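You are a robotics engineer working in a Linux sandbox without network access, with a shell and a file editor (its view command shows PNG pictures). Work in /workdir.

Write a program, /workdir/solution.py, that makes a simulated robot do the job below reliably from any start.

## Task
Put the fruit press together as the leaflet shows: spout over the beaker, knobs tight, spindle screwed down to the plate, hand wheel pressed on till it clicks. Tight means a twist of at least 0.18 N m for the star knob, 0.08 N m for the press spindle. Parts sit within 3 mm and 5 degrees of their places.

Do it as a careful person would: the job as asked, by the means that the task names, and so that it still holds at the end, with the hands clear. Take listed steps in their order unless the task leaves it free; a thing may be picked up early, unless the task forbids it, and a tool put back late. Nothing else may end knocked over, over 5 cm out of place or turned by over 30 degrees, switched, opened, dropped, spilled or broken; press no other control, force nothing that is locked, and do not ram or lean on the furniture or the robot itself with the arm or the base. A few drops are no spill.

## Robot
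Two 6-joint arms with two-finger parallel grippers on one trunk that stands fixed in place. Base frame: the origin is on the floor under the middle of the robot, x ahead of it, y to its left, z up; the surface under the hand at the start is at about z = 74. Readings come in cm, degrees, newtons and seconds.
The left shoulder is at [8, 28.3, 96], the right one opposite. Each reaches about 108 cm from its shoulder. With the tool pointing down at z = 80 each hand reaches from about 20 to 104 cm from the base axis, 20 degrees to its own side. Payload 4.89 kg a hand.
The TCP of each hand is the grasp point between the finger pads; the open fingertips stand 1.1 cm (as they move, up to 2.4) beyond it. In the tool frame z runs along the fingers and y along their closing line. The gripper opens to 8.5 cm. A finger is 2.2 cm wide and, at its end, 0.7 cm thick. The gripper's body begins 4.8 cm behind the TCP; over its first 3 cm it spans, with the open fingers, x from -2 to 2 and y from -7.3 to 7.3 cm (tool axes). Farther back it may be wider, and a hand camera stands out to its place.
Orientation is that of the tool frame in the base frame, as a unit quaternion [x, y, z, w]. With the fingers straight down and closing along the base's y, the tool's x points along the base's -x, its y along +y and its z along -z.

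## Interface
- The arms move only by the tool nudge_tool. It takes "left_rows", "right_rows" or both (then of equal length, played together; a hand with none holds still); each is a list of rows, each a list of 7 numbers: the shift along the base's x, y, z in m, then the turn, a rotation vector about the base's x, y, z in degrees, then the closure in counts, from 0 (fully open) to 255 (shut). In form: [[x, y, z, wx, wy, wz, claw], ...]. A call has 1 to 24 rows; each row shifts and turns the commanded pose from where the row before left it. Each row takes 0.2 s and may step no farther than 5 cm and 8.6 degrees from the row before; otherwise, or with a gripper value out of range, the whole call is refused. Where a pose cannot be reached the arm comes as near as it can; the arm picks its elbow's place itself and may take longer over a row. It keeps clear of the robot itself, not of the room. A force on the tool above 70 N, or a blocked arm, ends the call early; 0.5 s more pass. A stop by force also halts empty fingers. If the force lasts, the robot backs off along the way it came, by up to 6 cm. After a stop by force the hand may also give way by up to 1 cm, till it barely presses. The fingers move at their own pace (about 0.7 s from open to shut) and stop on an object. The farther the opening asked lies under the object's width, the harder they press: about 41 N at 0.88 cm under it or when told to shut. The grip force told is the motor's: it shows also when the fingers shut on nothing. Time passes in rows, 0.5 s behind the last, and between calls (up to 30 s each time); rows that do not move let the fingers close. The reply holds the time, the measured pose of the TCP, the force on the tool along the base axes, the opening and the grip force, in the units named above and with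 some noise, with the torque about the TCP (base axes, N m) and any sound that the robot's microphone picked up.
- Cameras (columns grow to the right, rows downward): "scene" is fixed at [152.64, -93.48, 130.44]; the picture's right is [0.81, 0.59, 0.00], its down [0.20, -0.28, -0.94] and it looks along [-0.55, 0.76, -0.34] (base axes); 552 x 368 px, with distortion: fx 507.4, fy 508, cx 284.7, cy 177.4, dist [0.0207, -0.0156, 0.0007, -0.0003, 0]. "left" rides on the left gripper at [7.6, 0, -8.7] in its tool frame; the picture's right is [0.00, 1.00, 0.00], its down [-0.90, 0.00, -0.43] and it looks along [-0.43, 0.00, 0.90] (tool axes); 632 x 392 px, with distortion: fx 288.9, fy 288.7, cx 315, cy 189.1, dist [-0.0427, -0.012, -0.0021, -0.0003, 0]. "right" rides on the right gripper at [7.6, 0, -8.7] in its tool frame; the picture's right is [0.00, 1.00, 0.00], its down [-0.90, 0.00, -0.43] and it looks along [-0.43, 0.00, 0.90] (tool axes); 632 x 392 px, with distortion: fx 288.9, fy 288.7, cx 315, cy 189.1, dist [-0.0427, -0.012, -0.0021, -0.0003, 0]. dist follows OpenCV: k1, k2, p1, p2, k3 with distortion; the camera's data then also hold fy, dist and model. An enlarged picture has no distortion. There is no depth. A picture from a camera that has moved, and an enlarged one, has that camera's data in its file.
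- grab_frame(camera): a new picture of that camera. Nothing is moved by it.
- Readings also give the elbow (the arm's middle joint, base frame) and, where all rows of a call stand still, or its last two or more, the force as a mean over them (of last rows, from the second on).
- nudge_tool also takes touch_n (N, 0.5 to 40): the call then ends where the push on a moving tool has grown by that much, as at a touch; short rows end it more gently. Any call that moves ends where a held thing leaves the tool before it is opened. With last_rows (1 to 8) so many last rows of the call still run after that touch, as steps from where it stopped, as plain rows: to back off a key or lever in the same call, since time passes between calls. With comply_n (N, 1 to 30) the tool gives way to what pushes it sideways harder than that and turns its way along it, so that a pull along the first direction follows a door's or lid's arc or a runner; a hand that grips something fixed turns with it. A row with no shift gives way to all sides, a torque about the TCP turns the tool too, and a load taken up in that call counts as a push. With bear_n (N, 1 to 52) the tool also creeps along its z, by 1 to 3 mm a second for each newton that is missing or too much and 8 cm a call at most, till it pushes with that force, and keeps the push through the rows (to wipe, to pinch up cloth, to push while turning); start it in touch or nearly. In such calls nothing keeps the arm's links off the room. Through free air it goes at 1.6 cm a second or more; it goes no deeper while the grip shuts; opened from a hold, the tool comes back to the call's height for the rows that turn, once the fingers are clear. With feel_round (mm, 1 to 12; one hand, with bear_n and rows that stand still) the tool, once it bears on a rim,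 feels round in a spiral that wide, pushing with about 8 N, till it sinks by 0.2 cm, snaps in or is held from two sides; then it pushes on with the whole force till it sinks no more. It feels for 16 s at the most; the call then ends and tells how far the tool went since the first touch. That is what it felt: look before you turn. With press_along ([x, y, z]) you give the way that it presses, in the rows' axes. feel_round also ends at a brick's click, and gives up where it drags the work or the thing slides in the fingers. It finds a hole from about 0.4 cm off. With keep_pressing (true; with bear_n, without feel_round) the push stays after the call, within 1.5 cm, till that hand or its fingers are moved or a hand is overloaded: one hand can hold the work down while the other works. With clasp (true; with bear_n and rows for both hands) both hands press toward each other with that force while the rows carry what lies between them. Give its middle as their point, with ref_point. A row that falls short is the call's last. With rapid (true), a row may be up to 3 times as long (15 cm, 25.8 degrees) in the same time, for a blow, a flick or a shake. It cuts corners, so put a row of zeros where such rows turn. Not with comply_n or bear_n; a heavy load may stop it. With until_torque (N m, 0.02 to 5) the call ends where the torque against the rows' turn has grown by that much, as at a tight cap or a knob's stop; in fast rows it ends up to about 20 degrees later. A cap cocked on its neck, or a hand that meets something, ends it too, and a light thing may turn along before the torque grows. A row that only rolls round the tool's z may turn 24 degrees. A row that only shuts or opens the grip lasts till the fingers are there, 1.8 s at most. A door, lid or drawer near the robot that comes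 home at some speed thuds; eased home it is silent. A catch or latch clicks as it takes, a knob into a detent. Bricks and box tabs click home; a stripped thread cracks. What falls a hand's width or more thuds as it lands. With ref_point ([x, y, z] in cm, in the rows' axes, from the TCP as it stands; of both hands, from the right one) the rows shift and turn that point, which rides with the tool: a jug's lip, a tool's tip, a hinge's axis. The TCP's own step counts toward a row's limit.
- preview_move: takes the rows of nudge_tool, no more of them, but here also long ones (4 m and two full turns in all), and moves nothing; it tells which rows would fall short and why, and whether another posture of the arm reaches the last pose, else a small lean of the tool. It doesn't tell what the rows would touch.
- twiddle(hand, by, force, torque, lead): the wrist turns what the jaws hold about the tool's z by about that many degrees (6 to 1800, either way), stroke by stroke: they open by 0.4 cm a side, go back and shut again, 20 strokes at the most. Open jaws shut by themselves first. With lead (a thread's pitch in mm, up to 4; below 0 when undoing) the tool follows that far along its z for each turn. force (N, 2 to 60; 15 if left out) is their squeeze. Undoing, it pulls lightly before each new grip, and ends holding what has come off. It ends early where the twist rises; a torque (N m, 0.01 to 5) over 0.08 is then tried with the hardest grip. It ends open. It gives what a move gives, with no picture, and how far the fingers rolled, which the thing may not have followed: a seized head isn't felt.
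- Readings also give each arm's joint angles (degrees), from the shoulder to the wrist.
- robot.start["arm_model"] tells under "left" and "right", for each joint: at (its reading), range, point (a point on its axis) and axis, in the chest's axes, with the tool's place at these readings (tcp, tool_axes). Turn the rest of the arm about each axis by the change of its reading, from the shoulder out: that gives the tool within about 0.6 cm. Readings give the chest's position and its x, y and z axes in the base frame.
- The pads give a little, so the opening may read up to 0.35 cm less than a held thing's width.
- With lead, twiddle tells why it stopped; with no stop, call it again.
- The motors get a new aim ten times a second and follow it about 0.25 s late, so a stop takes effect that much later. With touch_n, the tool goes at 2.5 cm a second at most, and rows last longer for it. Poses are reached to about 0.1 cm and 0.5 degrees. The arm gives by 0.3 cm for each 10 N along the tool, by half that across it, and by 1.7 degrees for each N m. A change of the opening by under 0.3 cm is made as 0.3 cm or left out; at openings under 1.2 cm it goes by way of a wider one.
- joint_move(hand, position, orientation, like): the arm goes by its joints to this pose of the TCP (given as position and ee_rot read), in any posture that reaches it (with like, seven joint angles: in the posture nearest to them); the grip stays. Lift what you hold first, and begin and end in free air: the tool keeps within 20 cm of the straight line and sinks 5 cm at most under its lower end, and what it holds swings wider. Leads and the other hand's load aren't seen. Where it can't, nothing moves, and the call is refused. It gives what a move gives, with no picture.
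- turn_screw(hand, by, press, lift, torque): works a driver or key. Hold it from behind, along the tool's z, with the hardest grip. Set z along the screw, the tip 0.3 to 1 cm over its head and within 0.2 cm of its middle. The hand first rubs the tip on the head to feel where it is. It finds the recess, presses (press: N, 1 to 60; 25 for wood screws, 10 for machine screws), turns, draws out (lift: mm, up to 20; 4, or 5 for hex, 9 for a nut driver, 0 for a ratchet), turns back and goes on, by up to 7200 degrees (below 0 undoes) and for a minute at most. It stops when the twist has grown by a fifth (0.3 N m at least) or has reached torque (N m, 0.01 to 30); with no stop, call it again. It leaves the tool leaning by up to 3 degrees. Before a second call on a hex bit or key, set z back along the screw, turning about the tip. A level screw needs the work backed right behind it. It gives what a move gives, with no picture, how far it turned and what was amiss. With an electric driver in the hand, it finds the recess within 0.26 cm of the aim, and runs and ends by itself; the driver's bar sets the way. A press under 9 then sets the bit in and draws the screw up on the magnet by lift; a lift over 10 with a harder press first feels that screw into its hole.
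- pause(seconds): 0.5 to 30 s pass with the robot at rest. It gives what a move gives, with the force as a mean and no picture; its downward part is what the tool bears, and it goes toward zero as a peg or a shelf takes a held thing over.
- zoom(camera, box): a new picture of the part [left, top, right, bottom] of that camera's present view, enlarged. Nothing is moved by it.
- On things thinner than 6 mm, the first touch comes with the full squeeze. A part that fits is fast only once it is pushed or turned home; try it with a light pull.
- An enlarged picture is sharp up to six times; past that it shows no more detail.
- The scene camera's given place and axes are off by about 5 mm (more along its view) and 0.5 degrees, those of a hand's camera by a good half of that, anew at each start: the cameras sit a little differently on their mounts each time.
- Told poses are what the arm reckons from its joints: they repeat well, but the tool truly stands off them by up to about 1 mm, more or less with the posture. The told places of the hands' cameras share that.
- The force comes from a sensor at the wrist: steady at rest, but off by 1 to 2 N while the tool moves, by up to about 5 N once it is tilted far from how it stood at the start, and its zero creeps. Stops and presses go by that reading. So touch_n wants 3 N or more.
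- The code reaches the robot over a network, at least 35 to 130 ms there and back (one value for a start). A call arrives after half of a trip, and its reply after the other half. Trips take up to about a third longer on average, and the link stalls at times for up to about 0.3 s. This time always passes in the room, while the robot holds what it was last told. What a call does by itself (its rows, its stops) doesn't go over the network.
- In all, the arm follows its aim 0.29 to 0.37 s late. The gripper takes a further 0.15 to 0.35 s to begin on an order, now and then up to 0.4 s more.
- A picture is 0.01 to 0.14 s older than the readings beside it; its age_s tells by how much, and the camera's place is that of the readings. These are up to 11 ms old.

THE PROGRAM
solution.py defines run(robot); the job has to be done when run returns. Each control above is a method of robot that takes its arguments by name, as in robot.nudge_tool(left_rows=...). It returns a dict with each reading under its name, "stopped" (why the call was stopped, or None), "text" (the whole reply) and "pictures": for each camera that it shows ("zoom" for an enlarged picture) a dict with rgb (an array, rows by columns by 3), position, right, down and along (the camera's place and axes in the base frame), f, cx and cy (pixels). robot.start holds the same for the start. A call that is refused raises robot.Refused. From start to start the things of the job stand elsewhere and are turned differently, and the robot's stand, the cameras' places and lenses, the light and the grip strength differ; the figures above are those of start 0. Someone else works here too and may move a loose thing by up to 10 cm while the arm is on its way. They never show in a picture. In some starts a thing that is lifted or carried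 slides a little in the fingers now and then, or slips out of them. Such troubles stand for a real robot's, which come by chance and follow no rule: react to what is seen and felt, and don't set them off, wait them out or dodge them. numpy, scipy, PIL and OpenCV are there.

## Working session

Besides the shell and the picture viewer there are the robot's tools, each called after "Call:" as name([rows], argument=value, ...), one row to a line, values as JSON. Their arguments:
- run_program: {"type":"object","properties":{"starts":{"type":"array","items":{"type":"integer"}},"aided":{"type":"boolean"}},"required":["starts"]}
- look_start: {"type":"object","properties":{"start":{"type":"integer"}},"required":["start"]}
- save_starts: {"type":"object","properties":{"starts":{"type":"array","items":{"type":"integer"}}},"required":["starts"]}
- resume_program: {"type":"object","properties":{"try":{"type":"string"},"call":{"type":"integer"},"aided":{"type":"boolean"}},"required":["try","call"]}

Start 0 reads:
clock: 0.0
left_position: [51.46, 35.08, 101.5]
left_ee_rot: [0.001, 1.0, 0.0, -0.001]
left_wrist_force: [0.0, 0.0, 0.0]
left_ft_torque: [0.0, 0.0, 0.0]
left_finger_gap: 8.53
left_grip_force: 0.1
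left_joint angles: [-8.3, -4.1, 0.0, 113.0, 108.8, 90.1, -8.3]
left_elbow: [3.1, 40.9, 138.41]
right_position: [52.35, -19.9, 103.99]
right_ee_rot: [0.0, 1.0, 0.0, 0.0]
right_wrist_force: [0.0, 0.0, 0.0]
right_ft_torque: [0.0, 0.0, 0.0]
right_finger_gap: 8.53
right_grip_force: 0.1
right_joint angles: [10.4, 2.3, 0.0, 102.8, 105.1, 90.0, 10.3]
right_elbow: [7.61, -41.0, 138.49]
chest position: [-0.0, 0.0, 96.0]
chest axes: [[1.0, -0.0002, 0.0], [0.0002, 1.0, 0.0], [0.0, 0.0, 1.0]]
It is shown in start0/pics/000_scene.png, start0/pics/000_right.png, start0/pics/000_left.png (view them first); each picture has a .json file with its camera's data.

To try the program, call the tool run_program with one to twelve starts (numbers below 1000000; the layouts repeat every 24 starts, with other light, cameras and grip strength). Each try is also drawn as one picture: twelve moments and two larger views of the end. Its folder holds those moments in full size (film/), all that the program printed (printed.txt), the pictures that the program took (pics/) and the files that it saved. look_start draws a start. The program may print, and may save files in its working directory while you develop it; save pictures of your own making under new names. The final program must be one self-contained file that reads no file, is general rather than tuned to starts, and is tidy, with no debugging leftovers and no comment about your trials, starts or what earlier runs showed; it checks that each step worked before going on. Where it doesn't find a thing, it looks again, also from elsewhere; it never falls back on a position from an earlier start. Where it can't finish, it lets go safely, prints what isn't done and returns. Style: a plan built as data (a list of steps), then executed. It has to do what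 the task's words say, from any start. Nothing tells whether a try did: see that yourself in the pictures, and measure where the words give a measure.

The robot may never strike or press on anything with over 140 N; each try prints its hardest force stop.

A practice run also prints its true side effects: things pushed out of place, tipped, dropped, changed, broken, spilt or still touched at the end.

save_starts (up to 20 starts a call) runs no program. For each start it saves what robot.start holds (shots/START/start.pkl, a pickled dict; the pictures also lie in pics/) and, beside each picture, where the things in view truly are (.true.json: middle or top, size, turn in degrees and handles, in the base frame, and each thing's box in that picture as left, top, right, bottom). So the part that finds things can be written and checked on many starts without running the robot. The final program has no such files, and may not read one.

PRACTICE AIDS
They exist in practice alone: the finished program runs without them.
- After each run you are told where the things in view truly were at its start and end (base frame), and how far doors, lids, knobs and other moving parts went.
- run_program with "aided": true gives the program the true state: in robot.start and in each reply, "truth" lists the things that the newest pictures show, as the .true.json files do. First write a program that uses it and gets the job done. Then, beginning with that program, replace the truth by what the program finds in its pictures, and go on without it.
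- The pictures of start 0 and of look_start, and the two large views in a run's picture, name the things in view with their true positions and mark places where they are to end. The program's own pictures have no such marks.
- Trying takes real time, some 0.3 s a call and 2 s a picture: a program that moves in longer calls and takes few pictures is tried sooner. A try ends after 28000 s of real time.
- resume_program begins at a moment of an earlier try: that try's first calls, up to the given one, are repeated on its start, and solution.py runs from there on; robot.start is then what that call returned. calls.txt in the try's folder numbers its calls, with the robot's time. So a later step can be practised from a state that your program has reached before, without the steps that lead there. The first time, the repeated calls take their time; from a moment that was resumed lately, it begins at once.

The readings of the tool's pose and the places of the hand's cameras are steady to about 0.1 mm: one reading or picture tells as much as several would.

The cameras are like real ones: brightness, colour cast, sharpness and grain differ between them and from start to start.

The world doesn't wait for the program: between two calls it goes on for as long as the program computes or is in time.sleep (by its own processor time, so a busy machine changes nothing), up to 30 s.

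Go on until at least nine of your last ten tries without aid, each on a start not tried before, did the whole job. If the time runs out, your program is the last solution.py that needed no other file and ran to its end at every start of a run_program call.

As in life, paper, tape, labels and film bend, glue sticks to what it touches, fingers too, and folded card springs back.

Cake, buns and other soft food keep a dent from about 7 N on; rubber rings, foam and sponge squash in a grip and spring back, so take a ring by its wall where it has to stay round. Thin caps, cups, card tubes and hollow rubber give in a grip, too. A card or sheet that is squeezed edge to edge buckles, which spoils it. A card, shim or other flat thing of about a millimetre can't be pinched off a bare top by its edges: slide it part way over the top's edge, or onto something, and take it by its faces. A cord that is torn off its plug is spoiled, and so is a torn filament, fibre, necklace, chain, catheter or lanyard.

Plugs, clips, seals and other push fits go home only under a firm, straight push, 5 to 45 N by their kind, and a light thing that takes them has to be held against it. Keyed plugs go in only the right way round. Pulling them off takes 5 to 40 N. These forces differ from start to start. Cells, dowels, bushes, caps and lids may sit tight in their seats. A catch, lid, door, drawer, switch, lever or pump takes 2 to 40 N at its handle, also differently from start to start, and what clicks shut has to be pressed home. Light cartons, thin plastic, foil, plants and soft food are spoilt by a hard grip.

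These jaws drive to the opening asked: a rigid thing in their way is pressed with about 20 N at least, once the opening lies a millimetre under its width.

```bash
cd /workdir; ls -laR . | head -50; cat start0/pics/*.json; nproc; free -g
```

```text
.:
total 16
drwxr-xr-x  4 agent agent 4096 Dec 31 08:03 .
drwxr-xr-x 22 root  root  4096 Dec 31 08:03 ..
drwxr-xr-x  2 agent agent 4096 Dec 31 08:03 pics
drwxr-xr-x  3 agent agent 4096 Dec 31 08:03 start0

./pics:
total 8
drwxr-xr-x 2 agent agent 4096 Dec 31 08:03 .
drwxr-xr-x 4 agent agent 4096 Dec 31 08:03 ..

./start0:
total 12
drwxr-xr-x 3 agent agent 4096 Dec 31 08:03 .
drwxr-xr-x 4 agent agent 4096 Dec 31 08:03 ..
drwxr-xr-x 2 agent agent 4096 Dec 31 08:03 pics

./start0/pics:
total 1008
drwxr-xr-x 2 agent agent   4096 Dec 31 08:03 .
drwxr-xr-x 3 agent agent   4096 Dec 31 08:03 ..
-rw-r--r-- 1 agent agent    272 Jan  1  1970 000_left.json
-rw-r--r-- 1 agent agent 336810 Jan  1  1970 000_left.png
-rw-r--r-- 1 agent agent    275 Jan  1  1970 000_right.json
-rw-r--r-- 1 agent agent 346022 Jan  1  1970 000_right.png
-rw-r--r-- 1 agent agent    274 Jan  1  1970 000_scene.json
-rw-r--r-- 1 agent agent 322234 Jan  1  1970 000_scene.png
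{"position": [43.78, 35.12, 110.13], "right": [-0.001, 1.0, 0.0008], "down": [0.9023, 0.0006, 0.4311], "along": [0.4311, 0.0011, -0.9023], "f": 288.9, "cx": 315.0, "cy": 189.1, "fy": 288.7, "dist": [-0.0427, -0.012, -0.0021, -0.0003, 0], "model": "radial", "age_s": 0.027}{"position": [44.85, -19.89, 112.72], "right": [-0.0025, 1.0, -0.0006], "down": [0.9018, 0.0025, 0.4322], "along": [0.4322, 0.0006, -0.9018], "f": 288.9, "cx": 315.0, "cy": 189.1, "fy": 288.7, "dist": [-0.0427, -0.012, -0.0021, -0.0003, 0], "model": "radial", "age_s": 0.049}{"position": [152.64, -93.48, 130.44], "right": [0.8087, 0.5882, 0.0], "down": [0.2011, -0.2764, -0.9398], "along": [-0.5528, 0.76, -0.3418], "f": 507.4, "cx": 284.7, "cy": 177.4, "fy": 508.0, "dist": [0.0207, -0.0156, 0.0007, -0.0003, 0], "model": "radial", "age_s": 0.094}2
               total        used        free      shared  buff/cache   available
Mem:               3           0           3           0           0           3
Swap:              0           0           0
```

View /workdir/start0/pics/000_scene.png

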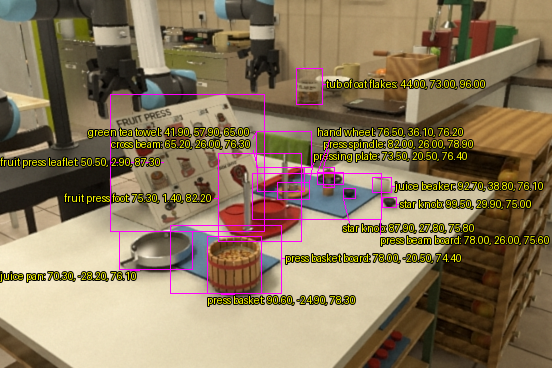

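View /workdir/start0/pics/000_right.png

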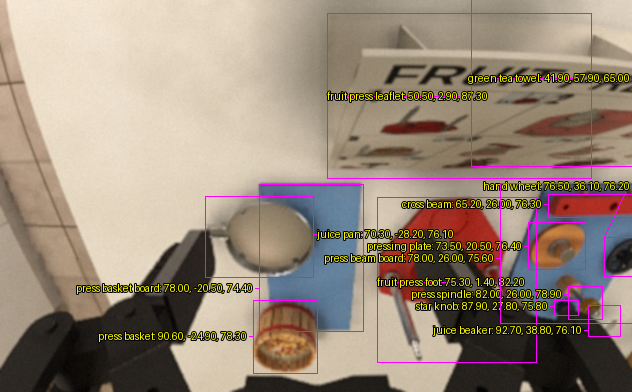

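View /workdir/start0/pics/000_left.png

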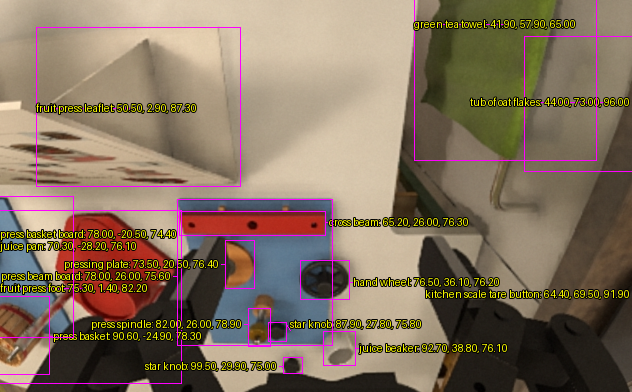

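Call:
save_starts(starts=[0,1,2,3,4,5,6,7,8,9,10,11,12,13,14,15,16,17,18,19])

```text
shots/0: start.pkl, pics/000_scene.true.json, pics/000_right.true.json, pics/000_left.true.json
shots/1: start.pkl, pics/000_scene.true.json, pics/000_right.true.json, pics/000_left.true.json
shots/2: start.pkl, pics/000_scene.true.json, pics/000_right.true.json, pics/000_left.true.json
shots/3: start.pkl, pics/000_scene.true.json, pics/000_right.true.json, pics/000_left.true.json
shots/4: start.pkl, pics/000_scene.true.json, pics/000_right.true.json, pics/000_left.true.json
shots/5: start.pkl, pics/000_scene.true.json, pics/000_right.true.json, pics/000_left.true.json
shots/6: start.pkl, pics/000_scene.true.json, pics/000_right.true.json, pics/000_left.true.json
shots/7: start.pkl, pics/000_scene.true.json, pics/000_right.true.json, pics/000_left.true.json
shots/8: start.pkl, pics/000_scene.true.json, pics/000_right.true.json, pics/000_left.true.json
shots/9: start.pkl, pics/000_scene.true.json, pics/000_right.true.json, pics/000_left.true.json
shots/10: start.pkl, pics/000_scene.true.json, pics/000_right.true.json, pics/000_left.true.json
shots/11: start.pkl, pics/000_scene.true.json, pics/000_right.true.json, pics/000_left.true.json
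shots/12: start.pkl, pics/000_scene.true.json, pics/000_right.true.json, pics/000_left.true.json
shots/13: start.pkl, pics/000_scene.true.json, pics/000_right.true.json, pics/000_left.true.json
shots/14: start.pkl, pics/000_scene.true.json, pics/000_right.true.json, pics/000_left.true.json
shots/15: start.pkl, pics/000_scene.true.json, pics/000_right.true.json, pics/000_left.true.json
shots/16: start.pkl, pics/000_scene.true.json, pics/000_right.true.json, pics/000_left.true.json
shots/17: start.pkl, pics/000_scene.true.json, pics/000_right.true.json, pics/000_left.true.json
shots/18: start.pkl, pics/000_scene.true.json, pics/000_right.true.json, pics/000_left.true.json
shots/19: start.pkl, pics/000_scene.true.json, pics/000_right.true.json, pics/000_left.true.json
```

Call:
save_starts(starts=[20,21,22,23])

```text
shots/20: start.pkl, pics/000_scene.true.json, pics/000_right.true.json, pics/000_left.true.json
shots/21: start.pkl, pics/000_scene.true.json, pics/000_right.true.json, pics/000_left.true.json
shots/22: start.pkl, pics/000_scene.true.json, pics/000_right.true.json, pics/000_left.true.json
shots/23: start.pkl, pics/000_scene.true.json, pics/000_right.true.json, pics/000_left.true.json
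```

```bash
cd /workdir; ls -R shots/0; cat shots/0/pics/000_scene.true.json; echo; python3 -c "
import pickle
d=pickle.load(open('shots/0/start.pkl','rb'))
for k,v in d.items():
    if k=='pictures':
        for c,p in v.items(): print(c,{a:(b if a!='rgb' else b.shape) for a,b in p.items()})
    else: print(k,':',v)
"; python3 -V; pip list 2>/dev/null
```

```text
shots/0:
pics
start.pkl

shots/0/pics:
000_left.json
000_left.png
000_left.true.json
000_right.json
000_right.png
000_right.true.json
000_scene.json
000_scene.png
000_scene.true.json
{"time_s": 0.0, "things": [{"name": "fruit press foot", "centre": [75.3, 1.4, 82.2], "size": [21.0, 20.6, 16.4], "yaw": -86.0, "tilt": 0, "foot_top_z": [74.0, 90.4], "box": [218, 153, 301, 241]}, {"name": "juice beaker", "centre": [92.7, 38.8, 76.1], "size": [5.0, 5.0, 3.4], "yaw": -41.0, "tilt": 12, "foot_top_z": [73.8, 78.5], "box": [372, 177, 391, 192]}, {"name": "juice pan", "centre": [70.3, -28.2, 76.1], "size": [13.2, 16.4, 2.7], "yaw": -6.0, "tilt": 0, "foot_top_z": [74.8, 77.5], "box": [119, 231, 192, 269]}, {"name": "press basket", "centre": [90.6, -24.9, 78.3], "size": [10.8, 10.8, 7.0], "yaw": -40.0, "tilt": 0, "foot_top_z": [74.8, 81.8], "box": [207, 236, 261, 293]}, {"name": "pressing plate", "centre": [73.5, 20.5, 76.4], "size": [9.1, 9.1, 3.2], "yaw": 90.0, "tilt": 0, "foot_top_z": [74.8, 78.0], "box": [277, 182, 309, 199]}, {"name": "cross beam", "centre": [65.2, 26.0, 76.3], "size": [20.0, 3.0, 1.4], "yaw": 90.0, "tilt": 0, "foot_top_z": [75.6, 77.0], "box": [257, 167, 304, 191]}, {"name": "star knob", "centre": [87.9, 27.8, 75.8], "size": [3.5, 3.5, 2.1], "yaw": 26.0, "tilt": 0, "foot_top_z": [74.8, 76.9], "box": [343, 188, 355, 198]}, {"name": "star knob", "centre": [99.5, 29.9, 75.0], "size": [3.5, 3.5, 2.1],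 "yaw": -134.0, "tilt": 0, "foot_top_z": [74.0, 76.1], "box": [382, 197, 396, 207]}, {"name": "press spindle", "centre": [82.0, 26.0, 78.9], "size": [3.0, 3.0, 8.1], "yaw": 90.0, "tilt": 0, "foot_top_z": [74.8, 82.9], "box": [323, 167, 334, 187]}, {"name": "hand wheel", "centre": [76.5, 36.1, 76.2], "size": [8.0, 8.0, 2.8], "yaw": -58.0, "tilt": 0, "foot_top_z": [74.8, 77.6], "box": [317, 172, 343, 184]}, {"name": "fruit press leaflet", "centre": [50.5, 2.9, 87.3], "size": [42.0, 19.3, 26.5], "yaw": 90.0, "tilt": 0, "foot_top_z": [74.0, 100.5], "box": [110, 94, 264, 231]}, {"name": "kitchen scale tare button", "centre": [64.4, 69.5, 91.9], "handles": [[64.4, 69.5, 92.1]], "moves": "slides", "axis": [0.0, 0.0, -1.0], "now": -0.0, "shut_open": [0.0, 0.2]}, {"name": "press beam board", "centre": [78.0, 26.0, 75.6], "size": [22.0, 31.0, 3.2], "yaw": 90.0, "tilt": 0, "foot_top_z": [74.0, 77.2], "box": [252, 173, 381, 219]}, {"name": "press basket board", "centre": [78.0, -20.5, 74.4], "size": [15.0, 31.0, 0.8], "yaw": 90.0, "tilt": 0, "foot_top_z": [74.0, 74.8], "box": [170, 225, 281, 293]}, {"name": "tub of oat flakes", "centre": [44.0, 73.0, 96.0], "size": [10.0, 9.8, 12.0], "yaw": -90.0, "tilt": 0, "foot_top_z": [90.0, 102.0], "box": [296, 68, 322, 104]}, {"name": "green tea towel", "centre": [41.9, 57.9, 65.0], "corners": [[54.7, 57.1, 77.1], [54.6, 59.2, 68.3], [28.7, 57.6, 58.1], [28.8, 57.5, 55.5]], "top_z": 78.9, "own_corners": [[29.3, 57.3, 48.8], [53.4, 56.9, 48.0], [54.1, 59.1, 55.2], [30.4, 58.4, 54.5]], "lies_open": 0.05, "box": [256, 131, 311, 167]}]}
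stopped : None
text : clock: 0.0
left_position: [51.46, 35.08, 101.5]
left_ee_rot: [0.001, 1.0, 0.0, -0.001]
left_wrist_force: [0.0, 0.0, 0.0]
left_ft_torque: [0.0, 0.0, 0.0]
left_finger_gap: 8.53
left_grip_force: 0.1
left_joint angles: [-8.3, -4.1, 0.0, 113.0, 108.8, 90.1, -8.3]
left_elbow: [3.1, 40.9, 138.41]
right_position: [52.35, -19.9, 103.99]
right_ee_rot: [0.0, 1.0, 0.0, 0.0]
right_wrist_force: [0.0, 0.0, 0.0]
right_ft_torque: [0.0, 0.0, 0.0]
right_finger_gap: 8.53
right_grip_force: 0.1
right_joint angles: [10.4, 2.3, 0.0, 102.8, 105.1, 90.0, 10.3]
right_elbow: [7.61, -41.0, 138.49]
chest position: [-0.0, 0.0, 96.0]
chest axes: [[1.0, -0.0002, 0.0], [0.0002, 1.0, 0.0], [0.0, 0.0, 1.0]]
clock : 0.0
left_position : [51.46, 35.08, 101.5]
left_ee_rot : [0.001, 1.0, 0.0, -0.001]
left_wrist_force : [0.0, 0.0, 0.0]
left_ft_torque : [0.0, 0.0, 0.0]
left_finger_gap : 8.53
left_grip_force : 0.1
left_joint angles : [-8.3, -4.1, 0.0, 113.0, 108.8, 90.1, -8.3]
left_elbow : [3.1, 40.9, 138.41]
right_position : [52.35, -19.9, 103.99]
right_ee_rot : [0.0, 1.0, 0.0, 0.0]
right_wrist_force : [0.0, 0.0, 0.0]
right_ft_torque : [0.0, 0.0, 0.0]
right_finger_gap : 8.53
right_grip_force : 0.1
right_joint angles : [10.4, 2.3, 0.0, 102.8, 105.1, 90.0, 10.3]
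right_elbow : [7.61, -41.0, 138.49]
chest position : [-0.0, 0.0, 96.0]
chest axes : [[1.0, -0.0002, 0.0], [0.0002, 1.0, 0.0], [0.0, 0.0, 1.0]]
scene {'position': array([152.64, -93.48, 130.44]), 'right': array([0.8087, 0.5882, 0.    ]), 'down': array([ 0.2011, -0.2764, -0.9398]), 'along': array([-0.5528,  0.76  , -0.3418]), 'f': 507.4, 'cx': 284.7, 'cy': 177.4, 'fy': 508.0, 'dist': array([ 0.0207, -0.0156,  0.0007, -0.0003,  0.    ]), 'model': 'radial', 'age_s': 0.094, 'rgb': (368, 552, 3)}
right {'position': array([ 44.85, -19.89, 112.72]), 'right': array([-2.5e-03,  1.0e+00, -6.0e-04]), 'down': array([0.9018, 0.0025, 0.4322]), 'along': array([ 4.322e-01,  6.000e-04, -9.018e-01]), 'f': 288.9, 'cx': 315.0, 'cy': 189.1, 'fy': 288.7, 'dist': array([-0.0427, -0.012 , -0.0021, -0.0003,  0.    ]), 'model': 'radial', 'age_s': 0.049, 'rgb': (392, 632, 3)}
left {'position': array([ 43.78,  35.12, 110.13]), 'right': array([-1.e-03,  1.e+00,  8.e-04]), 'down': array([9.023e-01, 6.000e-04, 4.311e-01]), 'along': array([ 0.4311,  0.0011, -0.9023]), 'f': 288.9, 'cx': 315.0, 'cy': 189.1, 'fy': 288.7, 'dist': array([-0.0427, -0.012 , -0.0021, -0.0003,  0.    ]), 'model': 'radial', 'age_s': 0.027, 'rgb': (392, 632, 3)}
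arm_model : {'left': {'at': [-8.27, -4.14, 0.0, 113.02, 108.8, 90.05, -8.32], 'range': [[-170.0, 170.0], [-95.0, 112.0], [0.0, 0.0], [2.0, 164.0], [-66.0, 273.0], [-170.0, 170.0], [-175.0, 175.0]], 'point': [[6.0, 42.0, 0.0], [7.99, 28.34, 0.0], [7.99, 28.34, 0.0], [3.06, 40.87, 42.39], [39.77, 46.2, 29.71], [41.6, 33.63, 29.71], [51.48, 35.08, 19.69]], 'axis': [[0.0, 0.0, -1.0], [-0.1439, 0.9896, 0.0], [0.0, 0.0, 0.0], [-0.1439, 0.9896, 0.0], [0.1439, -0.9896, 0.0], [0.9896, 0.1439, -0.0014], [0.0015, -0.0008, 1.0]], 'slides': [False, False, False, False, False, False, False], 'tcp': [51.46, 35.09, 5.49], 'tool_axes': [[-1.0, 0.0008, 0.0015], [0.0008, 1.0, 0.0008], [-0.0015, 0.0008, -1.0]]}, 'right': {'at': [10.38, 2.34, 0.0, 102.81, 105.15, 90.04, 10.34], 'range': [[-170.0, 170.0], [-95.0, 112.0], [0.0, 0.0], [2.0, 164.0], [-66.0, 273.0], [-170.0, 170.0], [-175.0, 175.0]], 'point': [[6.0, -42.0, 0.0], [3.51, -28.43, 0.0], [3.51, -28.43, 0.0], [7.58, -41.0, 42.46], [44.8, -34.18, 32.22], [42.51, -21.69, 32.22], [52.35, -19.89, 22.22]], 'axis': [[0.0, 0.0, 1.0], [-0.1802, 0.9836, 0.0], [0.0, 0.0, 0.0], [-0.1802, 0.9836, 0.0], [0.1802, -0.9836, 0.0], [-0.9836, -0.1802, 0.0001], [0.0, -0.0007, -1.0]], 'slides': [False, False, False, False, False, False, False], 'tcp': [52.35, -19.9, 8.01], 'tool_axes': [[-1.0, -0.0007, 0.0], [-0.0007, 1.0, -0.0007], [0.0, -0.0007, -1.0]]}}
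Python 3.13.15
```

Call:
look_start(start=1)

```text
clock: 0.0
left_position: [61.12, 30.41, 105.07]
left_ee_rot: [0.0, 1.0, 0.0, 0.0]
left_wrist_force: [0.0, 0.0, 0.0]
left_ft_torque: [0.0, 0.0, 0.0]
left_finger_gap: 8.52
left_grip_force: 0.1
left_joint angles: [-1.9, 8.8, 0.0, 94.1, 102.9, 90.0, -1.9]
left_elbow: [12.5, 41.49, 138.0]
right_position: [53.61, -16.43, 99.7]
right_ee_rot: [0.0, 1.0, 0.0, 0.0]
right_wrist_force: [0.0, 0.0, 0.0]
right_ft_torque: [0.0, 0.0, 0.0]
right_finger_gap: 8.52
right_grip_force: 0.1
right_joint angles: [13.9, 7.8, 0.0, 103.4, 111.2, 90.0, 13.9]
right_elbow: [11.51, -39.91, 138.09]
chest position: [0.01, -0.01, 96.0]
chest axes: [[1.0, -0.0002, 0.0], [0.0002, 1.0, 0.0], [0.0, 0.0, 1.0]]
pictures: runs/003_start1/pics/000_scene.png, runs/003_start1/pics/000_right.png, runs/003_start1/pics/000_left.png
```

```bash
cd /workdir; mkdir -p tmp; cat > tmp/ov.py <<'E'
import pickle,json,numpy as np,cv2
for cam in ['scene','left','right']:
  for k in range(2):
    ims=[]
    for s in range(12*k,12*k+12):
        d=pickle.load(open(f'shots/{s}/start.pkl','rb'))
        im=d['pictures'][cam]['rgb'].copy()
        im=cv2.resize(im,(552,368)) if cam=='scene' else cv2.resize(im,(632,392))
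        cv2.putText(im,str(s),(5,25),0,1,(255,255,0),2)
        ims.append(im)
    cv2.imwrite(f'tmp/ov_{cam}{k}.png',np.vstack([np.hstack(ims[i*3:i*3+3]) for i in range(4)])[...,::-1])
for s in range(24):
    th={}
    d=pickle.load(open(f'shots/{s}/start.pkl','rb'))
    print('---',s,d['left_position'],d['right_position'],d['pictures']['scene']['position'],d['chest position'],d['pictures']['left']['f'],d['pictures']['left']['rgb'].shape,d['pictures']['scene']['f'])
    for cam in ['scene','left','right']:
        for t in json.load(open(f'shots/{s}/pics/000_{cam}.true.json'))['things']:
            th[(t['name'],tuple(t['centre']))]=t
    for k,t in th.items():
        if any(w in t['name'] for w in ['press','juice','knob','wheel','beam']): print('  ',t['name'],t['centre'],t.get('size'),t.get('yaw'),t.get('tilt'),t.get('foot_top_z'))
    print('   other:',[(t['name'],t['centre']) for t in th.values() if not any(w in t['name'] for w in ['press','juice','knob','wheel','beam'])])
E
python3 tmp/ov.py > tmp/ov.txt; head -100 tmp/ov.txt; python3 -c "import cv2,scipy,numpy;print(cv2.__version__,scipy.__version__,numpy.__version__)"; python3 -c "import matplotlib"; which gcc
```

```text
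--- 0 [51.46, 35.08, 101.5] [52.35, -19.9, 103.99] [152.64 -93.48 130.44] [-0.0, 0.0, 96.0] 288.9 (392, 632, 3) 507.4
   fruit press foot [75.3, 1.4, 82.2] [21.0, 20.6, 16.4] -86.0 0 [74.0, 90.4]
   juice beaker [92.7, 38.8, 76.1] [5.0, 5.0, 3.4] -41.0 12 [73.8, 78.5]
   juice pan [70.3, -28.2, 76.1] [13.2, 16.4, 2.7] -6.0 0 [74.8, 77.5]
   press basket [90.6, -24.9, 78.3] [10.8, 10.8, 7.0] -40.0 0 [74.8, 81.8]
   pressing plate [73.5, 20.5, 76.4] [9.1, 9.1, 3.2] 90.0 0 [74.8, 78.0]
   cross beam [65.2, 26.0, 76.3] [20.0, 3.0, 1.4] 90.0 0 [75.6, 77.0]
   star knob [87.9, 27.8, 75.8] [3.5, 3.5, 2.1] 26.0 0 [74.8, 76.9]
   star knob [99.5, 29.9, 75.0] [3.5, 3.5, 2.1] -134.0 0 [74.0, 76.1]
   press spindle [82.0, 26.0, 78.9] [3.0, 3.0, 8.1] 90.0 0 [74.8, 82.9]
   hand wheel [76.5, 36.1, 76.2] [8.0, 8.0, 2.8] -58.0 0 [74.8, 77.6]
   fruit press leaflet [50.5, 2.9, 87.3] [42.0, 19.3, 26.5] 90.0 0 [74.0, 100.5]
   press beam board [78.0, 26.0, 75.6] [22.0, 31.0, 3.2] 90.0 0 [74.0, 77.2]
   press basket board [78.0, -20.5, 74.4] [15.0, 31.0, 0.8] 90.0 0 [74.0, 74.8]
   other: [('kitchen scale tare button', [64.4, 69.5, 91.9]), ('tub of oat flakes', [44.0, 73.0, 96.0]), ('green tea towel', [41.9, 57.9, 65.0])]
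--- 1 [61.12, 30.41, 105.07] [53.61, -16.43, 99.7] [ 119.67 -117.33  110.  ] [0.01, -0.01, 96.0] 288.9 (392, 632, 3) 507.4
   fruit press foot [78.0, -4.0, 82.2] [21.0, 20.6, 16.4] 90.0 0 [74.0, 90.4]
   juice beaker [91.5, 23.5, 76.5] [5.0, 5.0, 3.4] -77.0 0 [74.8, 78.2]
   juice pan [67.9, -28.8, 76.1] [13.2, 16.4, 2.7] 2.0 0 [74.8, 77.5]
   press basket [91.6, -24.4, 78.3] [10.8, 10.8, 7.0] 86.0 0 [74.8, 81.8]
   pressing plate [72.5, 13.0, 76.4] [9.1, 9.1, 3.2] -88.0 0 [74.8, 78.0]
   cross beam [64.4, 21.2, 76.3] [20.0, 3.0, 1.4] 91.0 0 [75.6, 77.0]
   star knob [85.3, 14.9, 75.8] [3.5, 3.5, 2.1] -129.0 0 [74.8, 76.9]
   star knob [94.4, 29.7, 75.0] [3.5, 3.5, 2.1] 168.0 0 [74.0, 76.1]
   press spindle [84.4, 22.3, 76.0] [3.0, 3.0, 8.1] -72.0 81 [73.9, 78.1]
   hand wheel [72.6, 27.2, 76.2] [8.0, 8.0, 2.8] 91.0 0 [74.8, 77.6]
   fruit press leaflet [48.7, -10.4, 87.3] [42.0, 19.3, 26.5] 91.0 0 [74.0, 100.5]
   press beam board [77.2, 21.5, 75.6] [22.0, 31.0, 3.2] 91.0 0 [74.0, 77.2]
   press basket board [78.0, -25.5, 74.4] [15.0, 31.0, 0.8] 90.0 0 [74.0, 74.8]
   other: [('kitchen scale tare button', [64.4, 64.5, 91.9]), ('tub of oat flakes', [44.0, 68.0, 96.0]), ('kitchen scale', [73.0, 70.0, 90.9])]
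--- 2 [72.6, 31.9, 99.28] [62.53, -15.7, 103.28] [118.07  78.08 107.01] [-0.0, 0.01, 95.99] 288.9 (392, 632, 3) 468.0
   fruit press foot [73.0, 1.0, 82.2] [21.0, 20.6, 16.4] 90.0 0 [74.0, 90.4]
   juice beaker [89.0, 37.3, 76.4] [5.0, 5.0, 3.4] -66.0 20 [73.8, 79.0]
   juice pan [66.0, -20.3, 76.1] [13.2, 16.4, 2.7] 84.0 0 [74.8, 77.5]
   press basket [82.8, -26.1, 78.3] [10.8, 10.8, 7.0] 56.0 0 [74.8, 81.8]
   pressing plate [68.5, 20.5, 76.4] [9.1, 9.1, 3.2] 90.0 0 [74.8, 78.0]
   cross beam [60.2, 26.0, 76.3] [20.0, 3.0, 1.4] 90.0 0 [75.6, 77.0]
   star knob [77.5, 18.8, 75.8] [3.5, 3.5, 2.1] 90.0 0 [74.8, 76.9]
   star knob [87.1, 26.2, 75.8] [3.5, 3.5, 2.1] 7.0 0 [74.8, 76.9]
   press spindle [81.8, 24.4, 76.0] [3.0, 3.0, 8.1] 89.0 81 [73.7, 78.4]
   hand wheel [68.5, 31.8, 76.2] [8.0, 8.0, 2.8] 90.0 0 [74.8, 77.6]
   press beam board [73.0, 26.0, 75.6] [22.0, 31.0, 3.2] 90.0 0 [74.0, 77.2]
   fruit press leaflet [43.5, -4.5, 87.3] [42.0, 19.3, 26.5] 91.0 0 [74.0, 100.5]
   press basket board [72.4, -20.9, 74.4] [15.0, 31.0, 0.8] 84.0 0 [74.0, 74.8]
   other: [('kitchen scale', [68.0, 75.0, 90.9])]
--- 3 [52.39, 19.99, 109.03] [64.02, -23.32, 104.31] [129.13 -70.89 127.98] [0.02, -0.0, 96.01] 288.9 (392, 632, 3) 426.9
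   fruit press foot [83.0, -4.0, 82.2] [21.0, 20.6, 16.4] 90.0 0 [74.0, 90.4]
   juice beaker [106.9, 23.9, 75.7] [5.0, 5.0, 3.4] 35.0 0 [74.0, 77.4]
   juice pan [74.7, -30.9, 76.1] [13.2, 16.4, 2.7] -73.0 0 [74.8, 77.5]
   press basket [95.4, -31.7, 78.3] [10.8, 10.8, 7.0] 102.0 0 [74.8, 81.8]
   pressing plate [78.5, 15.5, 76.4] [9.1, 9.1, 3.2] 90.0 0 [74.8, 78.0]
   cross beam [70.2, 21.0, 76.3] [20.0, 3.0, 1.4] 90.0 0 [75.6, 77.0]
   star knob [87.3, 11.6, 75.8] [3.5, 3.5, 2.1] 130.0 0 [74.8, 76.9]
   star knob [87.5, 28.2, 75.8] [3.5, 3.5, 2.1] 90.0 0 [74.8, 76.9]
   press spindle [87.3, 18.1, 76.0] [3.0, 3.0, 8.1] -154.0 81 [73.7, 78.4]
   hand wheel [78.5, 26.8, 76.2] [8.0, 8.0, 2.8] 90.0 0 [74.8, 77.6]
   fruit press leaflet [53.4, -2.9, 87.3] [42.0, 19.3, 26.5] 88.0 0 [74.0, 100.5]
   press basket board [83.0, -25.5, 74.4] [15.0, 31.0, 0.8] 90.0 0 [74.0, 74.8]
   other: []
--- 4 [52.77, 32.81, 108.91] [51.93, -21.08, 107.82] [137.09 -52.79 125.76] [-0.01, -0.01, 96.01] 288.9 (392, 632, 3) 487.4
   fruit press foot [73.0, 1.0, 82.2] [21.0, 20.6, 16.4] 90.0 0 [74.0, 90.4]
   juice beaker [85.9, 35.7, 76.5] [5.0, 5.0, 3.4] -95.0 0 [74.8, 78.2]
   juice pan [67.1, -19.9, 76.1] [13.2, 16.4, 2.7] 84.0 0 [74.8, 77.5]
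   press basket [82.7, -27.1, 78.3] [10.8, 10.8, 7.0] -176.0 0 [74.8, 81.8]
   pressing plate [68.5, 20.5, 76.4] [9.1, 9.1, 3.2] 90.0 0 [74.8, 78.0]
   cross beam [60.2, 26.0, 76.3] [20.0, 3.0, 1.4] 90.0 0 [75.6, 77.0]
   star knob [79.8, 14.0, 75.4] [3.5, 3.5, 2.1] -12.0 44 [73.1, 77.6]
   star knob [91.3, 29.3, 75.7] [3.5, 3.5, 2.1] -91.0 90 [73.5, 77.8]
   press spindle [79.2, 23.6, 76.0] [3.0, 3.0, 8.1] 159.0 81 [73.3, 78.8]
   hand wheel [68.5, 31.8, 76.2] [8.0, 8.0, 2.8] 90.0 0 [74.8, 77.6]
   fruit press leaflet [43.8, 2.8, 87.3] [42.0, 19.3, 26.5] 94.0 0 [74.0, 100.5]
   press basket board [73.4, -20.6, 74.4] [15.0, 31.0, 0.8] 84.0 0 [74.0, 74.8]
   press beam board [73.0, 26.0, 75.6] [22.0, 31.0, 3.2] 90.0 0 [74.0, 77.2]
   other: [('kitchen scale tare button', [59.4, 69.5, 91.9]), ('tub of oat flakes', [39.0, 73.0, 96.0])]
--- 5 [60.34, 42.72, 102.52] [53.61, -16.29, 107.52] [129.6  -55.43 113.87] [-0.01, -0.0, 96.01] 288.9 (392, 632, 3) 504.6
   fruit press foot [73.8, 5.1, 82.2] [21.0, 20.6, 16.4] 87.0 0 [74.0, 90.4]
   juice beaker [84.5, 39.8, 76.5] [5.0, 5.0, 3.4] 126.0 0 [74.8, 78.2]
   juice pan [68.8, -18.1, 76.1] [13.2, 16.4, 2.7] -178.0 0 [74.8, 77.5]
   press basket [84.5, -19.6, 78.3] [10.8, 10.8, 7.0] 31.0 0 [74.8, 81.8]
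   pressing plate [67.4, 24.3, 76.4] [9.1, 9.1, 3.2] -87.0 0 [74.8, 78.0]
   cross beam [59.9, 31.0, 76.3] [20.0, 3.0, 1.4] 91.0 0 [75.6, 77.0]
   star knob [79.0, 21.3, 75.8] [3.5, 3.5, 2.1] -25.0 0 [74.8, 76.9]
   star knob [94.5, 31.9, 75.0] [3.5, 3.5, 2.1] -19.0 0 [74.0, 76.1]
   press spindle [76.7, 31.3, 78.9] [3.0, 3.0, 8.1] 91.0 0 [74.8, 82.9]
   hand wheel [73.8, 41.9, 76.2] [8.0, 8.0, 2.8] 120.0 0 [74.8, 77.6]
   press beam board [72.7, 31.2, 75.6] [22.0, 31.0, 3.2] 91.0 0 [74.0, 77.2]
   fruit press leaflet [43.4, 14.9, 87.3] [42.0, 19.3, 26.5] 95.0 0 [74.0, 100.5]
   press basket board [73.0, -15.5, 74.4] [15.0, 31.0, 0.8] 90.0 0 [74.0, 74.8]
   other: [('kitchen scale tare button', [59.4, 74.5, 91.9]), ('kitchen scale', [68.0, 80.0, 90.9]), ('tub of oat flakes', [39.0, 78.0, 96.0])]
--- 6 [59.19, 27.83, 108.51] [51.11, -23.03, 105.85] [ 132.5  -104.74  124.  ] [0.02, 0.03, 95.99] 288.9 (392, 632, 3) 507.4
   fruit press foot [83.6, -4.3, 82.2] [21.0, 20.6, 16.4] 87.0 0 [74.0, 90.4]
   juice beaker [97.3, 33.4, 76.2] [5.0, 5.0, 3.4] 175.0 14 [73.9, 78.5]
   juice pan [76.6, -25.5, 76.1] [13.2, 16.4, 2.7] 90.0 0 [74.8, 77.5]
   press basket [93.4, -29.4, 78.3] [10.8, 10.8, 7.0] -92.0 0 [74.8, 81.8]
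   pressing plate [78.5, 15.5, 76.4] [9.1, 9.1, 3.2] 90.0 0 [74.8, 78.0]
   cross beam [70.2, 21.0, 76.3] [20.0, 3.0, 1.4] 90.0 0 [75.6, 77.0]
   star knob [88.5, 12.4, 75.8] [3.5, 3.5, 2.1] -53.0 0 [74.8, 76.9]
   star knob [87.5, 28.2, 75.8] [3.5, 3.5, 2.1] 90.0 0 [74.8, 76.9]
   press spindle [87.0, 21.0, 78.9] [3.0, 3.0, 8.1] 90.0 0 [74.8, 82.9]
   hand wheel [79.6, 30.8, 76.2] [8.0, 8.0, 2.8] 83.0 0 [74.8, 77.6]
4.12.0 1.16.1 2.3.5Traceback (most recent call last):
  File "<string>", line 1, in <module>
    import matplotlib
ModuleNotFoundError: No module named 'matplotlib'
which: no gcc in (/usr/local/sbin:/usr/local/bin:/usr/sbin:/usr/bin:/sbin:/bin)
```

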